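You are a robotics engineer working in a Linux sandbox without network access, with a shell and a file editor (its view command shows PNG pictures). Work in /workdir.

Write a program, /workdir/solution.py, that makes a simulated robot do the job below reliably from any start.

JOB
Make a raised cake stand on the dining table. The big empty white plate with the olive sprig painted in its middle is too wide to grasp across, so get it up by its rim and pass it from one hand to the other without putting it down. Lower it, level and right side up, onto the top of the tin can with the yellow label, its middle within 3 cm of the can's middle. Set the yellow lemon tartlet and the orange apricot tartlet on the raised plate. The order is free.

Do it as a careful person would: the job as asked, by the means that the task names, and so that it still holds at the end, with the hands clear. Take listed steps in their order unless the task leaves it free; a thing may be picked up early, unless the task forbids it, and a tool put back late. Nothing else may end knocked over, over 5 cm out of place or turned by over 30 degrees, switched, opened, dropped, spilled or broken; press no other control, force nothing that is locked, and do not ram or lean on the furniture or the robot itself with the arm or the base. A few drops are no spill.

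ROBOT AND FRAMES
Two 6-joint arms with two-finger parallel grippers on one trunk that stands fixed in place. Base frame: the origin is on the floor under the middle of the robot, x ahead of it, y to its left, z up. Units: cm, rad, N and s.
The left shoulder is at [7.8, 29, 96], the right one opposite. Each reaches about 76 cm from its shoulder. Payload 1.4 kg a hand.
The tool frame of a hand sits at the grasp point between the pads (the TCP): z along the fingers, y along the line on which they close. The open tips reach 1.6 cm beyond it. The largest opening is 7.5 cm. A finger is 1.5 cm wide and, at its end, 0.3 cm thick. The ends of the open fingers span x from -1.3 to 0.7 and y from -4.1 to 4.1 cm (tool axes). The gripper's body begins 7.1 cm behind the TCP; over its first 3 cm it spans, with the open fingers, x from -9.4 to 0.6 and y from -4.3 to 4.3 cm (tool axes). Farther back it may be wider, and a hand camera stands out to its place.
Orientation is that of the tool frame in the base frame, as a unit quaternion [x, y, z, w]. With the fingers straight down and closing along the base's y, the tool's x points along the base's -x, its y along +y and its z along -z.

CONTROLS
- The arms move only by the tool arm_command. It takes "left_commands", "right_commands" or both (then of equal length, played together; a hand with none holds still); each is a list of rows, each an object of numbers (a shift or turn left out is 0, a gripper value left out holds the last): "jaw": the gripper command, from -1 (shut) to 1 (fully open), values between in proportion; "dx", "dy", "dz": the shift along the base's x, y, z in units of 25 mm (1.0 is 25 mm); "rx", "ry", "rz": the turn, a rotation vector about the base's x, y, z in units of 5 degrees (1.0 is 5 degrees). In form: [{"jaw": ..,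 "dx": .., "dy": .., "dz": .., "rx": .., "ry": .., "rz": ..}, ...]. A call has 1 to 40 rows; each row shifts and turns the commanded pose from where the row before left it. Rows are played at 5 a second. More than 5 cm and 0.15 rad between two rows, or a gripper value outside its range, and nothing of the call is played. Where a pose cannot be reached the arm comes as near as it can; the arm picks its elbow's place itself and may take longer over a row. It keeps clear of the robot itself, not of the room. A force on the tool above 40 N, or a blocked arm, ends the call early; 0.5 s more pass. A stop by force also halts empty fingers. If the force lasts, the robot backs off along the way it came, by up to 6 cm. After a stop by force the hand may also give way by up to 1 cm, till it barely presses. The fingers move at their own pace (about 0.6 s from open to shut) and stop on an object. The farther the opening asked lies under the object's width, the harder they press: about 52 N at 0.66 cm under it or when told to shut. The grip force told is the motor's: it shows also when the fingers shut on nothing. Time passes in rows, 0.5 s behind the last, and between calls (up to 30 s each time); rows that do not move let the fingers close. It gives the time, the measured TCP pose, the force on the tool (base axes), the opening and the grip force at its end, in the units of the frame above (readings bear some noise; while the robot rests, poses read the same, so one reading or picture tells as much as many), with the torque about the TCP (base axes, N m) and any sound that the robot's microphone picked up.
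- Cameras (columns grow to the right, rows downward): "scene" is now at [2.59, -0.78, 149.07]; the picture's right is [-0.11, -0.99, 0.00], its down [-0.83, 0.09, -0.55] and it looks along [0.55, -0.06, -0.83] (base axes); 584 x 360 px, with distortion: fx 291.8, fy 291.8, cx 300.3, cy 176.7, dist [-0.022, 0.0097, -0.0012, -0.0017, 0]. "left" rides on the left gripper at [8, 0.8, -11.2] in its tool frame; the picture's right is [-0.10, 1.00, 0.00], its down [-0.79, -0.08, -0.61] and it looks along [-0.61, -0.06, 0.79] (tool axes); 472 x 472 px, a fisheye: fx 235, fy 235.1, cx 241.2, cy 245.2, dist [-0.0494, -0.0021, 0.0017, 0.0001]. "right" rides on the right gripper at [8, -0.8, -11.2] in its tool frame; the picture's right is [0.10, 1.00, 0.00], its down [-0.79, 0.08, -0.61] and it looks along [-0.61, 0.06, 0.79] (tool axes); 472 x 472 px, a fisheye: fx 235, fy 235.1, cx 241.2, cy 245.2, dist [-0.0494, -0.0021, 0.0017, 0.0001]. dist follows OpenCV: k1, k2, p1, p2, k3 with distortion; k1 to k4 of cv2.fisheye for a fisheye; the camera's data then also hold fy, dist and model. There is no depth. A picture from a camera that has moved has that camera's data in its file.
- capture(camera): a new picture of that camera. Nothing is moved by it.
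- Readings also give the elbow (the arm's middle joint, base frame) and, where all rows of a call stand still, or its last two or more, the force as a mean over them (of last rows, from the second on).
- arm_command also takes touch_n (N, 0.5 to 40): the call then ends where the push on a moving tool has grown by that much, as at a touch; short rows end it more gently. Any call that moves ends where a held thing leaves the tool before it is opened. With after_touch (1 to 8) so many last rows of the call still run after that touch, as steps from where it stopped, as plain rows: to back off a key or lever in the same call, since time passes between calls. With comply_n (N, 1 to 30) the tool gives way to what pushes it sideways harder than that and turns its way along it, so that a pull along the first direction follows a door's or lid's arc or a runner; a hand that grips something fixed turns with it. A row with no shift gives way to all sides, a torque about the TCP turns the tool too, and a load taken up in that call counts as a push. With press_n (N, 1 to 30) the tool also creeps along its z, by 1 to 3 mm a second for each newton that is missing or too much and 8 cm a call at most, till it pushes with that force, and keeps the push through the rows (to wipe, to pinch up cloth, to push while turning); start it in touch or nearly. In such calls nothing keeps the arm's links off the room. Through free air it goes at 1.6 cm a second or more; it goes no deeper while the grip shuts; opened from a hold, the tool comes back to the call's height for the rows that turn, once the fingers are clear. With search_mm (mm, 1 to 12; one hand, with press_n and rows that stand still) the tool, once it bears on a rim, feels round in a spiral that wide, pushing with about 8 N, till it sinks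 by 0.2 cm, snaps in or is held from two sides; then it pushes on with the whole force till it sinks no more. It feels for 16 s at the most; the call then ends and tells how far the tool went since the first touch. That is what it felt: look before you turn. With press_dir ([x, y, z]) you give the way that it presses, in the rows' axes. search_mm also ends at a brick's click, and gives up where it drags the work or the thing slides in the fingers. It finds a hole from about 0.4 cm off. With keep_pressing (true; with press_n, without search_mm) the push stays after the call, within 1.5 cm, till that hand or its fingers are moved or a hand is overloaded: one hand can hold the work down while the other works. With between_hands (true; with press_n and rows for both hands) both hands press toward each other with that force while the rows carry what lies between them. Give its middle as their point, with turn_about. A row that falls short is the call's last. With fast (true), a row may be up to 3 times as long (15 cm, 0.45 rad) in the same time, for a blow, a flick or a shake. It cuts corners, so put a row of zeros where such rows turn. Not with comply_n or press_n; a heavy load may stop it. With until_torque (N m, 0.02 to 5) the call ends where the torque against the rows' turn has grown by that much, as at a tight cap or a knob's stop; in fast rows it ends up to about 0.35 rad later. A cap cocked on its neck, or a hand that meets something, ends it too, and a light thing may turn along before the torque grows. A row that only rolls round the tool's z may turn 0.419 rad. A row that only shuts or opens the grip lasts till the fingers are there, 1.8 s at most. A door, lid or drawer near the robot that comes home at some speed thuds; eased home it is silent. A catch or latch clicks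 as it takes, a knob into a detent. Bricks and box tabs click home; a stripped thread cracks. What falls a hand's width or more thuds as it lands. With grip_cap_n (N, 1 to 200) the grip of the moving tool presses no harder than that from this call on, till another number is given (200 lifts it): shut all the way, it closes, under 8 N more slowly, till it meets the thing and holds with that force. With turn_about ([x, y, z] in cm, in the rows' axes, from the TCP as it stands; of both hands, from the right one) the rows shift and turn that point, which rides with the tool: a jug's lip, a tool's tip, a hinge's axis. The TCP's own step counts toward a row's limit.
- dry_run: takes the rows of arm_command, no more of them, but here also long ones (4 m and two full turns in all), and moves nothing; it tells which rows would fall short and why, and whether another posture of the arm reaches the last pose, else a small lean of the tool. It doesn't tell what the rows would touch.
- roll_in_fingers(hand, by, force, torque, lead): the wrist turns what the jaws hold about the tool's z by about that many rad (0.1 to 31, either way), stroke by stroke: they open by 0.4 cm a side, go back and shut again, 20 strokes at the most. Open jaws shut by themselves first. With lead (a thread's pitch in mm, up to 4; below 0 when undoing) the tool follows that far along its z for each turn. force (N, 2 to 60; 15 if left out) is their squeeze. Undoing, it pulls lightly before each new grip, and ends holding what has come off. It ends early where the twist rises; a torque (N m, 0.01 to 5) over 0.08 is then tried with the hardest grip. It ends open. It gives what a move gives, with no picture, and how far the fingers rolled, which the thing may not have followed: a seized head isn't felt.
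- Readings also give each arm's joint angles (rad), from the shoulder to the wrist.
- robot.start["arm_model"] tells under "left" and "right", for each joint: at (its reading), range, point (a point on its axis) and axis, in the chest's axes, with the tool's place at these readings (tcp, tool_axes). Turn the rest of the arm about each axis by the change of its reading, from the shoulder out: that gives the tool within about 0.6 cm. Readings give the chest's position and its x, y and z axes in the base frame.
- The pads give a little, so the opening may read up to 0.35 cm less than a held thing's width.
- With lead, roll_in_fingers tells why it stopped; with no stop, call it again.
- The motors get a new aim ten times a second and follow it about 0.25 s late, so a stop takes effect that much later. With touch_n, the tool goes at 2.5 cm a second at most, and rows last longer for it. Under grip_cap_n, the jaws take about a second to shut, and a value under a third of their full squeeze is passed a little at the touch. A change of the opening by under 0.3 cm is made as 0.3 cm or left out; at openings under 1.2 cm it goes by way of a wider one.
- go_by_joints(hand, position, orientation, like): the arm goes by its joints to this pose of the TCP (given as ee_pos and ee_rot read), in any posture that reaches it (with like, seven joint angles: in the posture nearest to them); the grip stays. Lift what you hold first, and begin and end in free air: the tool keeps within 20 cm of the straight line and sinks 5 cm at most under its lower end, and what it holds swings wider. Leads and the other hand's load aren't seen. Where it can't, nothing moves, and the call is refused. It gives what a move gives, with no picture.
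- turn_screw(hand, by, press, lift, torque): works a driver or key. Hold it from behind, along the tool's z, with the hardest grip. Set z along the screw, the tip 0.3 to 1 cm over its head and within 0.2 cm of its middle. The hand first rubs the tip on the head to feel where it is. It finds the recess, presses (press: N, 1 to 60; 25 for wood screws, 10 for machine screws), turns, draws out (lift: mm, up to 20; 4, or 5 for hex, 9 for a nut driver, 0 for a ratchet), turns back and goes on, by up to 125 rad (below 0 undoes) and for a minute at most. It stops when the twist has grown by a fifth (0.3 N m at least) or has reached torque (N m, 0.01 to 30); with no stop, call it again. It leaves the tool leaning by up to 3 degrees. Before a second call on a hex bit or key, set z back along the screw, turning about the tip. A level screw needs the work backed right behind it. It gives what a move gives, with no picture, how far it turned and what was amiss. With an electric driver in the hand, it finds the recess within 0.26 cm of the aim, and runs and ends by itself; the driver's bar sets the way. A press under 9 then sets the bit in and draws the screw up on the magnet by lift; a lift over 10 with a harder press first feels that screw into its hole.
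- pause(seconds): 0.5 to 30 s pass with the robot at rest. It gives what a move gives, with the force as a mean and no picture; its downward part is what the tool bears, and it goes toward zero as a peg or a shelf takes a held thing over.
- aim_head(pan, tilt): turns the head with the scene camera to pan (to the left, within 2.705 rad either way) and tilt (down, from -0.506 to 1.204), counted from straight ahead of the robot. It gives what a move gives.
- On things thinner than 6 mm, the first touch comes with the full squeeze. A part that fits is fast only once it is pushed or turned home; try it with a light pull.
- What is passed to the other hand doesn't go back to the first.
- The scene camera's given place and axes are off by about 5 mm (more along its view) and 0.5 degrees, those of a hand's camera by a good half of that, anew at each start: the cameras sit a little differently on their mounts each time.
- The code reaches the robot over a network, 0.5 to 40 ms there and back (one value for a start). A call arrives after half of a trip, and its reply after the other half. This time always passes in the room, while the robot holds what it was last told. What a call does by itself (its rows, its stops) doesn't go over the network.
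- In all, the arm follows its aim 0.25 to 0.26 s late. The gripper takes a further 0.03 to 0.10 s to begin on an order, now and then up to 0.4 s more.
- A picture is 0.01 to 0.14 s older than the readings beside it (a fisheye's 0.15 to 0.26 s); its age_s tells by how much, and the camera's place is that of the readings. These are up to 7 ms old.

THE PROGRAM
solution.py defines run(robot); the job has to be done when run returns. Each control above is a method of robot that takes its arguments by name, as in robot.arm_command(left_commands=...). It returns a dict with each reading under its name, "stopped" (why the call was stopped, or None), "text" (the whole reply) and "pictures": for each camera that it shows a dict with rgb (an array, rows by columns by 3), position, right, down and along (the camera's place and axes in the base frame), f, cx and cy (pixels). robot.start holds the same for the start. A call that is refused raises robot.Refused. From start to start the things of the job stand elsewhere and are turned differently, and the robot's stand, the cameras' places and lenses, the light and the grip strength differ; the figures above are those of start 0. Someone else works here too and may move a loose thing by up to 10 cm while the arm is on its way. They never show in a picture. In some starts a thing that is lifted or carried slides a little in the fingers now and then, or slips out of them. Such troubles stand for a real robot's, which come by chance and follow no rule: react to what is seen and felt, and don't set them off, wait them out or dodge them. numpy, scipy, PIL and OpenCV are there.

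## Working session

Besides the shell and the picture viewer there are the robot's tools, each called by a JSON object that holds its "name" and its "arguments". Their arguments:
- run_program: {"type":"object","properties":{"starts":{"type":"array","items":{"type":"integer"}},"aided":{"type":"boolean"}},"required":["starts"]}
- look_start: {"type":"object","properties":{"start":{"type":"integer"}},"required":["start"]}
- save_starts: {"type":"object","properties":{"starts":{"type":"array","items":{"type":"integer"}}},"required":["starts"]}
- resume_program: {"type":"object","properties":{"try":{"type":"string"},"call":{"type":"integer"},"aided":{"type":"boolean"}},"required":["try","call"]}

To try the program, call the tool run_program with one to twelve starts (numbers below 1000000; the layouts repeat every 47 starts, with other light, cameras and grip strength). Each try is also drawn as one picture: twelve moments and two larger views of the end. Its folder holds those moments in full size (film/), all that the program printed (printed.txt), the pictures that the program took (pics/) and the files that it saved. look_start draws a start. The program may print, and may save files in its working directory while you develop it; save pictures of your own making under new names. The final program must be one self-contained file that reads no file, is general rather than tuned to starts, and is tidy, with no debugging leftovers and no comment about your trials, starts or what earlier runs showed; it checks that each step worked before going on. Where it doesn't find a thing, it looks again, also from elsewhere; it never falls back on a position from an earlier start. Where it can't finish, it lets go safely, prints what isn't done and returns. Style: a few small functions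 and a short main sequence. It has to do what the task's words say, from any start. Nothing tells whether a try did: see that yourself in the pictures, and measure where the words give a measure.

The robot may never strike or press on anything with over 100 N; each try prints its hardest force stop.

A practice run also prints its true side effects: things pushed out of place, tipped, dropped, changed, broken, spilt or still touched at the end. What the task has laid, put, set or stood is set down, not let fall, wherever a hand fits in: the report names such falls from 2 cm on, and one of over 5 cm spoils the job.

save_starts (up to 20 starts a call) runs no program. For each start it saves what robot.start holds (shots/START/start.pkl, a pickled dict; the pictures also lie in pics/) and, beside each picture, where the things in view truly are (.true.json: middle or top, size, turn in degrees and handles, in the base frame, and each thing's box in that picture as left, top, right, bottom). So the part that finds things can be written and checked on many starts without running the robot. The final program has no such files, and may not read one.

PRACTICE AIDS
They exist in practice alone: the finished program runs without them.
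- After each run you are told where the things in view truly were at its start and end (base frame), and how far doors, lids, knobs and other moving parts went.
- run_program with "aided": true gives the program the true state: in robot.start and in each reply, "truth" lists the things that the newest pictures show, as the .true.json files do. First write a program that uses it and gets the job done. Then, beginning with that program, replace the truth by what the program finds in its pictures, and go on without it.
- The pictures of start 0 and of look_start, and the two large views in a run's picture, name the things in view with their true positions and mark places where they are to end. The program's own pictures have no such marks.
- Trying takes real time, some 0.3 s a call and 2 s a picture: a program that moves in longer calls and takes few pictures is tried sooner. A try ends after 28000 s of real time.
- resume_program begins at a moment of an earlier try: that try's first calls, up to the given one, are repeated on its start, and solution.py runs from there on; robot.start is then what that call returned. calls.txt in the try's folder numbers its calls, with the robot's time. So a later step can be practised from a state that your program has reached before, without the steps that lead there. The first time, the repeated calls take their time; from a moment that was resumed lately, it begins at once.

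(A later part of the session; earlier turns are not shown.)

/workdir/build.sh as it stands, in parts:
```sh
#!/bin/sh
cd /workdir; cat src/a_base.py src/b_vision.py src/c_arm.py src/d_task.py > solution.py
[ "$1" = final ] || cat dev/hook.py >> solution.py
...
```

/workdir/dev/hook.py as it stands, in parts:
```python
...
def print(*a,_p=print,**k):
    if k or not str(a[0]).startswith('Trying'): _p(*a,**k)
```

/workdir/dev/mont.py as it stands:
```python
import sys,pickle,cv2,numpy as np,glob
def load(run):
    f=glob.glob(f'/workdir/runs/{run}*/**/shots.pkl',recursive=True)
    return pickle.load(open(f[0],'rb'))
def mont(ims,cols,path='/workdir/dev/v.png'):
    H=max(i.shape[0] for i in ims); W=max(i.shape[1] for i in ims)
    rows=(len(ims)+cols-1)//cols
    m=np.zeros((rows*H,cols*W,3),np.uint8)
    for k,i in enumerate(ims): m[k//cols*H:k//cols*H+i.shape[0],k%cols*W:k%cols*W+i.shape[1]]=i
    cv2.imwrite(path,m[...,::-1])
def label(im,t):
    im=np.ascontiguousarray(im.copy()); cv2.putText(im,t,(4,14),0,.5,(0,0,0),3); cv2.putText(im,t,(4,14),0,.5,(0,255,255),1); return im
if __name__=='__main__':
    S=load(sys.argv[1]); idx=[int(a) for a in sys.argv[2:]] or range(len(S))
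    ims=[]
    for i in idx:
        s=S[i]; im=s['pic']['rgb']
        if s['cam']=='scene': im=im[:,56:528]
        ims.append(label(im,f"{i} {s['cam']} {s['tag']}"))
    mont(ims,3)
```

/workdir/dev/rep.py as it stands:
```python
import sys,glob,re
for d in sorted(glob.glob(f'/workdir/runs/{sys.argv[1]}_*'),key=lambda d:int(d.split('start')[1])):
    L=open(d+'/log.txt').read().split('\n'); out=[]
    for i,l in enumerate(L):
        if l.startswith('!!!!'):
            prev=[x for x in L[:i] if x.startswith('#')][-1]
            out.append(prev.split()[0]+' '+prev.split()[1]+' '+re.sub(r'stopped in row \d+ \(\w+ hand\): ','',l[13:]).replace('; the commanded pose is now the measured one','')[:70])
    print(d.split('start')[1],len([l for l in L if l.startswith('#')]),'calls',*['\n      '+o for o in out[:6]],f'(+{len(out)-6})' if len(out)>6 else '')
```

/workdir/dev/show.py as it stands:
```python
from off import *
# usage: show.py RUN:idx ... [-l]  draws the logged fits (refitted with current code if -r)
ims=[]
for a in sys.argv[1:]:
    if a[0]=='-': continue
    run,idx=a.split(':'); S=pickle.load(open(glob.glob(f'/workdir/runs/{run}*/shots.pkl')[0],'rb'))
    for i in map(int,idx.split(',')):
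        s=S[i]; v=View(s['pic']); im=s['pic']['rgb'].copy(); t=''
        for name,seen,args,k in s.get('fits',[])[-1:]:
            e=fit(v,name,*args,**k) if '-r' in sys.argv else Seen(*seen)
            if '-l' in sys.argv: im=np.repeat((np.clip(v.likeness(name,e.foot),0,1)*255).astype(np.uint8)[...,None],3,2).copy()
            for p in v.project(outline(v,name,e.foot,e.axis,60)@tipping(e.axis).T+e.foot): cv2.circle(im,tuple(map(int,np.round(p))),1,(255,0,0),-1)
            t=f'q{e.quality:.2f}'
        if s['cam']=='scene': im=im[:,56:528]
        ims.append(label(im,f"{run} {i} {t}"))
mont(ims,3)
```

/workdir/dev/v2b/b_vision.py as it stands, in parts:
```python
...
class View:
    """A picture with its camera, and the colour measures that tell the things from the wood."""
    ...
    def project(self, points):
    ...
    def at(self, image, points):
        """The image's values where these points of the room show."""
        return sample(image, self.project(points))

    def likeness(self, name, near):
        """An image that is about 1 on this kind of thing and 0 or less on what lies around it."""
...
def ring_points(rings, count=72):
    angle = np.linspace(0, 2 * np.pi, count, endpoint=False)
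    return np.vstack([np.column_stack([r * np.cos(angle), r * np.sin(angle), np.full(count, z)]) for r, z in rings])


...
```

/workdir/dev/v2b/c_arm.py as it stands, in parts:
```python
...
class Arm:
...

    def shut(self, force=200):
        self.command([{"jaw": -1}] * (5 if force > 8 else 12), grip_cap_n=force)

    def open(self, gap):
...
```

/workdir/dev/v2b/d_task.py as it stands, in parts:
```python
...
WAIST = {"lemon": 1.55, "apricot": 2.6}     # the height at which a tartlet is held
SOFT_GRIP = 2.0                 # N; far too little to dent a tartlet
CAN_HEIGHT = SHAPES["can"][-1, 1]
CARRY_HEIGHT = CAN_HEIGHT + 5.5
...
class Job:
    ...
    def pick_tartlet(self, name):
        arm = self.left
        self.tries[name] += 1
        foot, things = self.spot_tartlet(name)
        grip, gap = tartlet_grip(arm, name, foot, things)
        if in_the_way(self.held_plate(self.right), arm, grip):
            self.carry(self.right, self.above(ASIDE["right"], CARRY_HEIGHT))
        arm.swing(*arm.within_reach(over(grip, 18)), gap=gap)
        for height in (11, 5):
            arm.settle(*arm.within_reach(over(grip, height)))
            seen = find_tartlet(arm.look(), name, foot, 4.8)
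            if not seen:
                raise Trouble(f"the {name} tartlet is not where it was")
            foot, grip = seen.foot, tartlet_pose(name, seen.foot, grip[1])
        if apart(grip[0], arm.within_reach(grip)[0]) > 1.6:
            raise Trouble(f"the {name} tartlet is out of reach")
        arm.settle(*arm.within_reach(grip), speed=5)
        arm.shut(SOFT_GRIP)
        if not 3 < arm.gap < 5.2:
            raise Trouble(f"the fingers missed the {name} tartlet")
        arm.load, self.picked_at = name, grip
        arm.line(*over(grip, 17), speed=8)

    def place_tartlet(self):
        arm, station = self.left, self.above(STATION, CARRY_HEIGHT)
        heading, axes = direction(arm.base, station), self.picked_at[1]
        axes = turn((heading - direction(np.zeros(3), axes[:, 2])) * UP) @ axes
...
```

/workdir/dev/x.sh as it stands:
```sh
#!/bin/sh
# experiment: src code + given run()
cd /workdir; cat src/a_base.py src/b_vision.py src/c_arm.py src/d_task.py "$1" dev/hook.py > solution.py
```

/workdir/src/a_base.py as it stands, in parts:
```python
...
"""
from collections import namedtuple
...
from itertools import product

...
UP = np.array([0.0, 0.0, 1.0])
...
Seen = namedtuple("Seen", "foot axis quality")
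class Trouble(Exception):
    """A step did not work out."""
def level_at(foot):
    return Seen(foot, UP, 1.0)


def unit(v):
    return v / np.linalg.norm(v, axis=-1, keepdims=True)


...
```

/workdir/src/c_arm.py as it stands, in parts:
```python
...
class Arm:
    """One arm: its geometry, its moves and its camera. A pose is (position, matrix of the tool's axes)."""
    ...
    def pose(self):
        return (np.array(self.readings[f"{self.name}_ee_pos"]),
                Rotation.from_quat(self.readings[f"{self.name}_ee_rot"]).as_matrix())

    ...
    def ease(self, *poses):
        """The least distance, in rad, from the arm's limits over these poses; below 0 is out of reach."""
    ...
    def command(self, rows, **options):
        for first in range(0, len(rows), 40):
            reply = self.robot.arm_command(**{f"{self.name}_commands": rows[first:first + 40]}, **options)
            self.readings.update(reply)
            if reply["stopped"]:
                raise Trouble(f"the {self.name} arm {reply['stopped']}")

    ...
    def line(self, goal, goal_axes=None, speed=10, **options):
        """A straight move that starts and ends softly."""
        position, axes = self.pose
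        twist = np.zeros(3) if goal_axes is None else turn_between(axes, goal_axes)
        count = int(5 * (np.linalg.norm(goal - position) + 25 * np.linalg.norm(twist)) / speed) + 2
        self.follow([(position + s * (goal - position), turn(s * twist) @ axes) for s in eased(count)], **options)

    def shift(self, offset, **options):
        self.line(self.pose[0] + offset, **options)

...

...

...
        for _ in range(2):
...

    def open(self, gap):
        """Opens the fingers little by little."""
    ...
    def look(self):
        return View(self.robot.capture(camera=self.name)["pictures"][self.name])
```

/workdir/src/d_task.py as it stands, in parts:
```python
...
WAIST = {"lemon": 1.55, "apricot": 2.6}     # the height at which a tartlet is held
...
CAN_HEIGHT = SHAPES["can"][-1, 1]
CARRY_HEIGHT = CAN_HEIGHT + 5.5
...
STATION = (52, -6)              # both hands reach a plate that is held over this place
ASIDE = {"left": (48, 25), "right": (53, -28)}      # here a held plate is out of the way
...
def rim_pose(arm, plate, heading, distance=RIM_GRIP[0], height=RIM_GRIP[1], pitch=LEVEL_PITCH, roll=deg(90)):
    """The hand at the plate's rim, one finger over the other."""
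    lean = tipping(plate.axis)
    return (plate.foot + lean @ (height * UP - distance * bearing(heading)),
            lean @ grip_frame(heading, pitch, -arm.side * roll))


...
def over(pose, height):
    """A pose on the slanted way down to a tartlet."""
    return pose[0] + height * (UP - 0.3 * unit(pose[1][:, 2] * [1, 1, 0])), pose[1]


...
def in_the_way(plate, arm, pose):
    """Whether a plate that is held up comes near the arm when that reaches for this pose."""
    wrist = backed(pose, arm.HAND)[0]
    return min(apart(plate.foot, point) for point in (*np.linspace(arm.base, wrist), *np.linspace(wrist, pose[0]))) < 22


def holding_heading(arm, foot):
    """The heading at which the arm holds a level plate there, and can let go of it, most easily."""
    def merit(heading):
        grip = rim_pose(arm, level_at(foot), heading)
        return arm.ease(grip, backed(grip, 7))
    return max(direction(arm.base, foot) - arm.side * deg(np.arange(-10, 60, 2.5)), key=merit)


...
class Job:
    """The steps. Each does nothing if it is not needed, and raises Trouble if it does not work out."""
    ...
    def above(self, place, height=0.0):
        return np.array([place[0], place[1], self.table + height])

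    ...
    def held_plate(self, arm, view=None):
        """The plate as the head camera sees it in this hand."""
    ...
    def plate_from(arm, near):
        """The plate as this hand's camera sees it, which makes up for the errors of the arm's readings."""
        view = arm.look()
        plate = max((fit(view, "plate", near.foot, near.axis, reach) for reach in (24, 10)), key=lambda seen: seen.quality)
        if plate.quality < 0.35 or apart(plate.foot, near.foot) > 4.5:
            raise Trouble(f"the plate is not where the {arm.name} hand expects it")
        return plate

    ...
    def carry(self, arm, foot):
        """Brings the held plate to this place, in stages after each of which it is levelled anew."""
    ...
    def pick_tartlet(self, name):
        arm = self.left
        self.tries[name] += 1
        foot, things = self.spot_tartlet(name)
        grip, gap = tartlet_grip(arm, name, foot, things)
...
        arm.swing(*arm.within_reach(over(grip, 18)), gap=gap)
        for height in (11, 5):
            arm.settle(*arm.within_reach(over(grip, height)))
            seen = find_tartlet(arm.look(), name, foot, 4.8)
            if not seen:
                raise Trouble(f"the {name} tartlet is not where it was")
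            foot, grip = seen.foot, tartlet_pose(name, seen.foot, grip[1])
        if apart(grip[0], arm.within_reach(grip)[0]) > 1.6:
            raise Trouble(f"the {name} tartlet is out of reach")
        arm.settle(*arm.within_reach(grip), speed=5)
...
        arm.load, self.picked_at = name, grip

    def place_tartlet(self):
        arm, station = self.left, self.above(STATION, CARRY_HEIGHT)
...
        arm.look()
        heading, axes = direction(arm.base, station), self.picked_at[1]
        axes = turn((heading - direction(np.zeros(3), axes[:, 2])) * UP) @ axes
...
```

```bash
cd /workdir
cp -r src dev/v2b
python3 - <<'E'
import re
def sub(f,a,b):
    s=open(f).read(); assert s.count(a)==1,(f,a,s.count(a)); open(f,'w').write(s.replace(a,b))
sub('src/a_base.py','from collections import namedtuple\n','from collections import namedtuple\nfrom contextlib import suppress\n')
sub('src/c_arm.py','''    def shut(self, force=200):
        self.command([{"jaw": -1}] * (5 if force > 8 else 12), grip_cap_n=force)
''','''    def shut(self):
        self.command([{"jaw": -1}] * 5, grip_cap_n=200)

    def nip(self, gap, force):
        """Closes softly, and no farther than to this opening."""
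        for _ in range(2):
            with suppress(Trouble):     # fingers that sink into a soft thing may stop the call as if it were gone
                self.command([{"jaw": gap / 3.75 - 1}] * 6, grip_cap_n=force)
''')
sub('src/d_task.py','SOFT_GRIP = 2.0                 # N; far too little to dent a tartlet\n','SOFT_GRIP = dict(gap=4.05, force=2.0)       # holds a tartlet without denting it\n')
sub('src/d_task.py','CARRY_HEIGHT = CAN_HEIGHT + 5.5\n','CARRY_HEIGHT = CAN_HEIGHT + 5.5\nWAITING_HEIGHT = CARRY_HEIGHT + 4           # a held plate sinks by that much when a call is stopped\n')
sub('src/d_task.py','''        if in_the_way(self.held_plate(self.right), arm, grip):
            self.carry(self.right, self.above(ASIDE["right"], CARRY_HEIGHT))
''','''        plate = self.held_plate(self.right)
        self.carry(self.right, self.above(ASIDE["right"] if in_the_way(plate, arm, grip) else plate.foot, WAITING_HEIGHT))
''')
sub('src/d_task.py','''        arm.shut(SOFT_GRIP)
        if not 3 < arm.gap < 5.2:
            raise Trouble(f"the fingers missed the {name} tartlet")
        arm.load, self.picked_at = name, grip
        arm.line(*over(grip, 17), speed=8)

    def place_tartlet(self):
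        arm, station = self.left, self.above(STATION, CARRY_HEIGHT)
''','''        arm.nip(**SOFT_GRIP)
        if arm.gap > 5.2:
            raise Trouble(f"the fingers do not close on the {name} tartlet")
        arm.load, self.picked_at = name, grip

    def place_tartlet(self):
        arm, station = self.left, self.above(STATION, CARRY_HEIGHT)
        if arm.pose[0][2] < self.table + 12:
            arm.line(*over(self.picked_at, 17), speed=8)
        arm.look()
''')
E
./build.sh; cd dev; cat off.py | head -30; python3 - <<'E'
from off import *
import pickle
st=pickle.load(open('/workdir/shots/0/start.pkl','rb'))
R=Arm(None,'right',st)
for p in ((52,-6),(53,-28),(58,-44),(45,-45),(70,-20),(75,-40),(40,-20),(33,0)):
    print(p,[round(R.ease(rim_pose(R,level_at(f),holding_heading(R,f))),2) for f in (np.array([*p,76.5+h]) for h in (17,21,23))])
E
```

```text
import sys; sys.path.insert(0,'/workdir/dev')
from mont import *
exec(''.join(open(f'/workdir/src/{n}.py').read() for n in ('a_base','b_vision','c_arm','d_task')))
np.set_printoptions(precision=1, suppress=True, linewidth=200)
_r={'chest position':[0,0,96]}
Lf,Rt=Arm(None,'left',_r),Arm(None,'right',_r)
(52, -6) [np.float64(0.66), np.float64(0.67), np.float64(0.7)]
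(53, -28) [np.float64(0.45), np.float64(0.5), np.float64(0.48)]
(58, -44) [np.float64(0.68), np.float64(0.7), np.float64(0.7)]
(45, -45) [np.float64(0.23), np.float64(0.3), np.float64(0.29)]
(70, -20) [np.float64(0.71), np.float64(0.71), np.float64(0.71)]
(75, -40) [np.float64(0.69), np.float64(0.66), np.float64(0.66)]
(40, -20) [np.float64(0.19), np.float64(0.25), np.float64(0.3)]
(33, 0) [np.float64(0.19), np.float64(0.21), np.float64(0.26)]
```

{"name": "run_program", "arguments": {"starts": [56,60,96,99,103,108,110,115], "aided": true}}

```text
start 56: the program ran to its end; ended at 231 s after 146 calls; force stops 0; side effects: none; picture: runs/044_start56/film.png
truly, at the start (base frame, cm): dinner plate middle [52.8, -37.1, 77.4], turned 176.0 degrees; can of fruit middle [60.0, -15.5, 82.2], turned 46.0 degrees; lemon tartlet middle [63.6, 1.5, 78.1], turned 36.0 degrees; apricot tartlet middle [62.5, 10.7, 78.8], turned 143.0 degrees
truly, at the end (base frame, cm): dinner plate middle [59.9, -15.6, 88.9], turned -169.0 degrees; can of fruit middle [60.0, -15.5, 82.2], turned 46.0 degrees; lemon tartlet middle [61.0, -11.7, 90.5], turned 1.0 degrees; apricot tartlet middle [54.9, -16.3, 91.2], turned 126.0 degrees
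Done.

start 60: the program ran to its end; ended at 350 s after 229 calls; force stops 0; side effects: none; picture: runs/044_start60/film.png
truly, at the start (base frame, cm): dinner plate middle [58.1, -44.4, 77.4], turned 82.0 degrees; can of fruit middle [61.3, -13.5, 82.2], turned -25.0 degrees; lemon tartlet middle [47.7, 5.4, 78.1], turned -37.0 degrees; apricot tartlet middle [58.2, 11.9, 78.8], turned -166.0 degrees
truly, at the end (base frame, cm): dinner plate middle [60.8, -13.6, 88.9], turned 112.0 degrees; can of fruit middle [61.3, -13.5, 82.2], turned -25.0 degrees; lemon tartlet middle [62.4, -9.8, 90.5], turned -50.0 degrees; apricot tartlet middle [56.1, -14.2, 91.2], turned 169.0 degrees
Done.

start 96: the program ran to its end; ended at 234 s after 152 calls; force stops 0; side effects: none; picture: runs/044_start96/film.png
truly, at the start (base frame, cm): dinner plate middle [54.5, -32.6, 77.4], turned 150.0 degrees; can of fruit middle [64.5, -7.2, 82.2], turned -56.0 degrees; lemon tartlet middle [48.9, 5.2, 78.1], turned -108.0 degrees; apricot tartlet middle [71.3, 18.5, 78.8], turned -79.0 degrees
truly, at the end (base frame, cm): dinner plate middle [64.5, -7.1, 88.9], turned 161.0 degrees; can of fruit middle [64.5, -7.2, 82.2], turned -56.0 degrees; lemon tartlet middle [67.0, -3.3, 90.5], turned -114.0 degrees; apricot tartlet middle [60.9, -7.9, 91.2], turned -111.0 degrees
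Done.

start 99: the program ran to its end; ended at 206 s after 136 calls; force stops 0; side effects: none; picture: runs/044_start99/film.png
truly, at the start (base frame, cm): dinner plate middle [54.3, -29.2, 77.4], turned 113.0 degrees; can of fruit middle [56.7, 6.5, 82.2], turned -158.0 degrees; lemon tartlet middle [48.4, 24.1, 78.1], turned -100.0 degrees; apricot tartlet middle [56.5, 24.8, 78.8], turned 5.0 degrees
truly, at the end (base frame, cm): dinner plate middle [57.3, 6.1, 88.9], turned 138.0 degrees; can of fruit middle [56.7, 6.5, 82.2], turned -158.0 degrees; lemon tartlet middle [57.9, 10.4, 90.5], turned -116.0 degrees; apricot tartlet middle [53.2, 4.4, 91.2], turned -11.0 degrees
Done.

start 103: the program ran to its end; ended at 232 s after 146 calls; force stops 0; side effects: none; picture: runs/044_start103/film.png
truly, at the start (base frame, cm): dinner plate middle [52.8, -37.1, 77.4], turned 176.0 degrees; can of fruit middle [60.0, -15.5, 82.2], turned 46.0 degrees; lemon tartlet middle [63.6, 1.5, 78.1], turned 36.0 degrees; apricot tartlet middle [62.5, 10.7, 78.8], turned 143.0 degrees
truly, at the end (base frame, cm): dinner plate middle [59.7, -15.5, 88.9], turned -169.0 degrees; can of fruit middle [60.0, -15.5, 82.2], turned 46.0 degrees; lemon tartlet middle [60.8, -11.4, 90.5], turned -4.0 degrees; apricot tartlet middle [54.8, -16.1, 91.2], turned 123.0 degrees
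Done.

start 108: the program ran to its end; ended at 237 s after 151 calls; force stops 0; side effects: none; picture: runs/044_start108/film.png
truly, at the start (base frame, cm): dinner plate middle [62.7, -37.8, 77.4], turned 171.0 degrees; can of fruit middle [72.5, -12.1, 82.2], turned -53.0 degrees; lemon tartlet middle [51.4, 5.4, 78.1], turned 80.0 degrees; apricot tartlet middle [72.4, 23.6, 78.8], turned -107.0 degrees
truly, at the end (base frame, cm): dinner plate middle [71.7, -11.7, 88.9], turned -148.0 degrees; can of fruit middle [72.5, -12.1, 82.2], turned -53.0 degrees; lemon tartlet middle [72.1, -7.2, 90.5], turned 96.0 degrees; apricot tartlet middle [68.7, -13.8, 91.2], turned -122.0 degrees
Done.

start 110: the program ran to its end; ended at 264 s after 167 calls; force stops 0; side effects: none; picture: runs/044_start110/film.png
truly, at the start (base frame, cm): dinner plate middle [59.9, -28.6, 77.4], turned 1.0 degrees; can of fruit middle [68.8, -1.7, 82.2], turned 117.0 degrees; lemon tartlet middle [55.2, 23.8, 78.1], turned -155.0 degrees; apricot tartlet middle [71.0, 12.2, 78.8], turned 38.0 degrees
truly, at the end (base frame, cm): dinner plate middle [68.4, -1.6, 88.9], turned 27.0 degrees; can of fruit middle [68.8, -1.7, 82.2], turned 117.0 degrees; lemon tartlet middle [69.0, 3.2, 90.5], turned -171.0 degrees; apricot tartlet middle [64.0, -2.2, 91.2], turned 17.0 degrees
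Done.

start 115: the program ran to its end; ended at 224 s after 145 calls; force stops 0; side effects: none; picture: runs/044_start115/film.png
truly, at the start (base frame, cm): dinner plate middle [57.9, -34.8, 77.4], turned -82.0 degrees; can of fruit middle [71.9, -8.5, 82.2], turned 135.0 degrees; lemon tartlet middle [47.6, 7.1, 78.1], turned -122.0 degrees; apricot tartlet middle [68.1, 11.0, 78.8], turned 139.0 degrees
truly, at the end (base frame, cm): dinner plate middle [72.1, -8.6, 88.9], turned -37.0 degrees; can of fruit middle [71.9, -8.5, 82.2], turned 135.0 degrees; lemon tartlet middle [72.3, -4.1, 90.5], turned -118.0 degrees; apricot tartlet middle [68.2, -10.2, 91.2], turned 131.0 degrees
Done.
```

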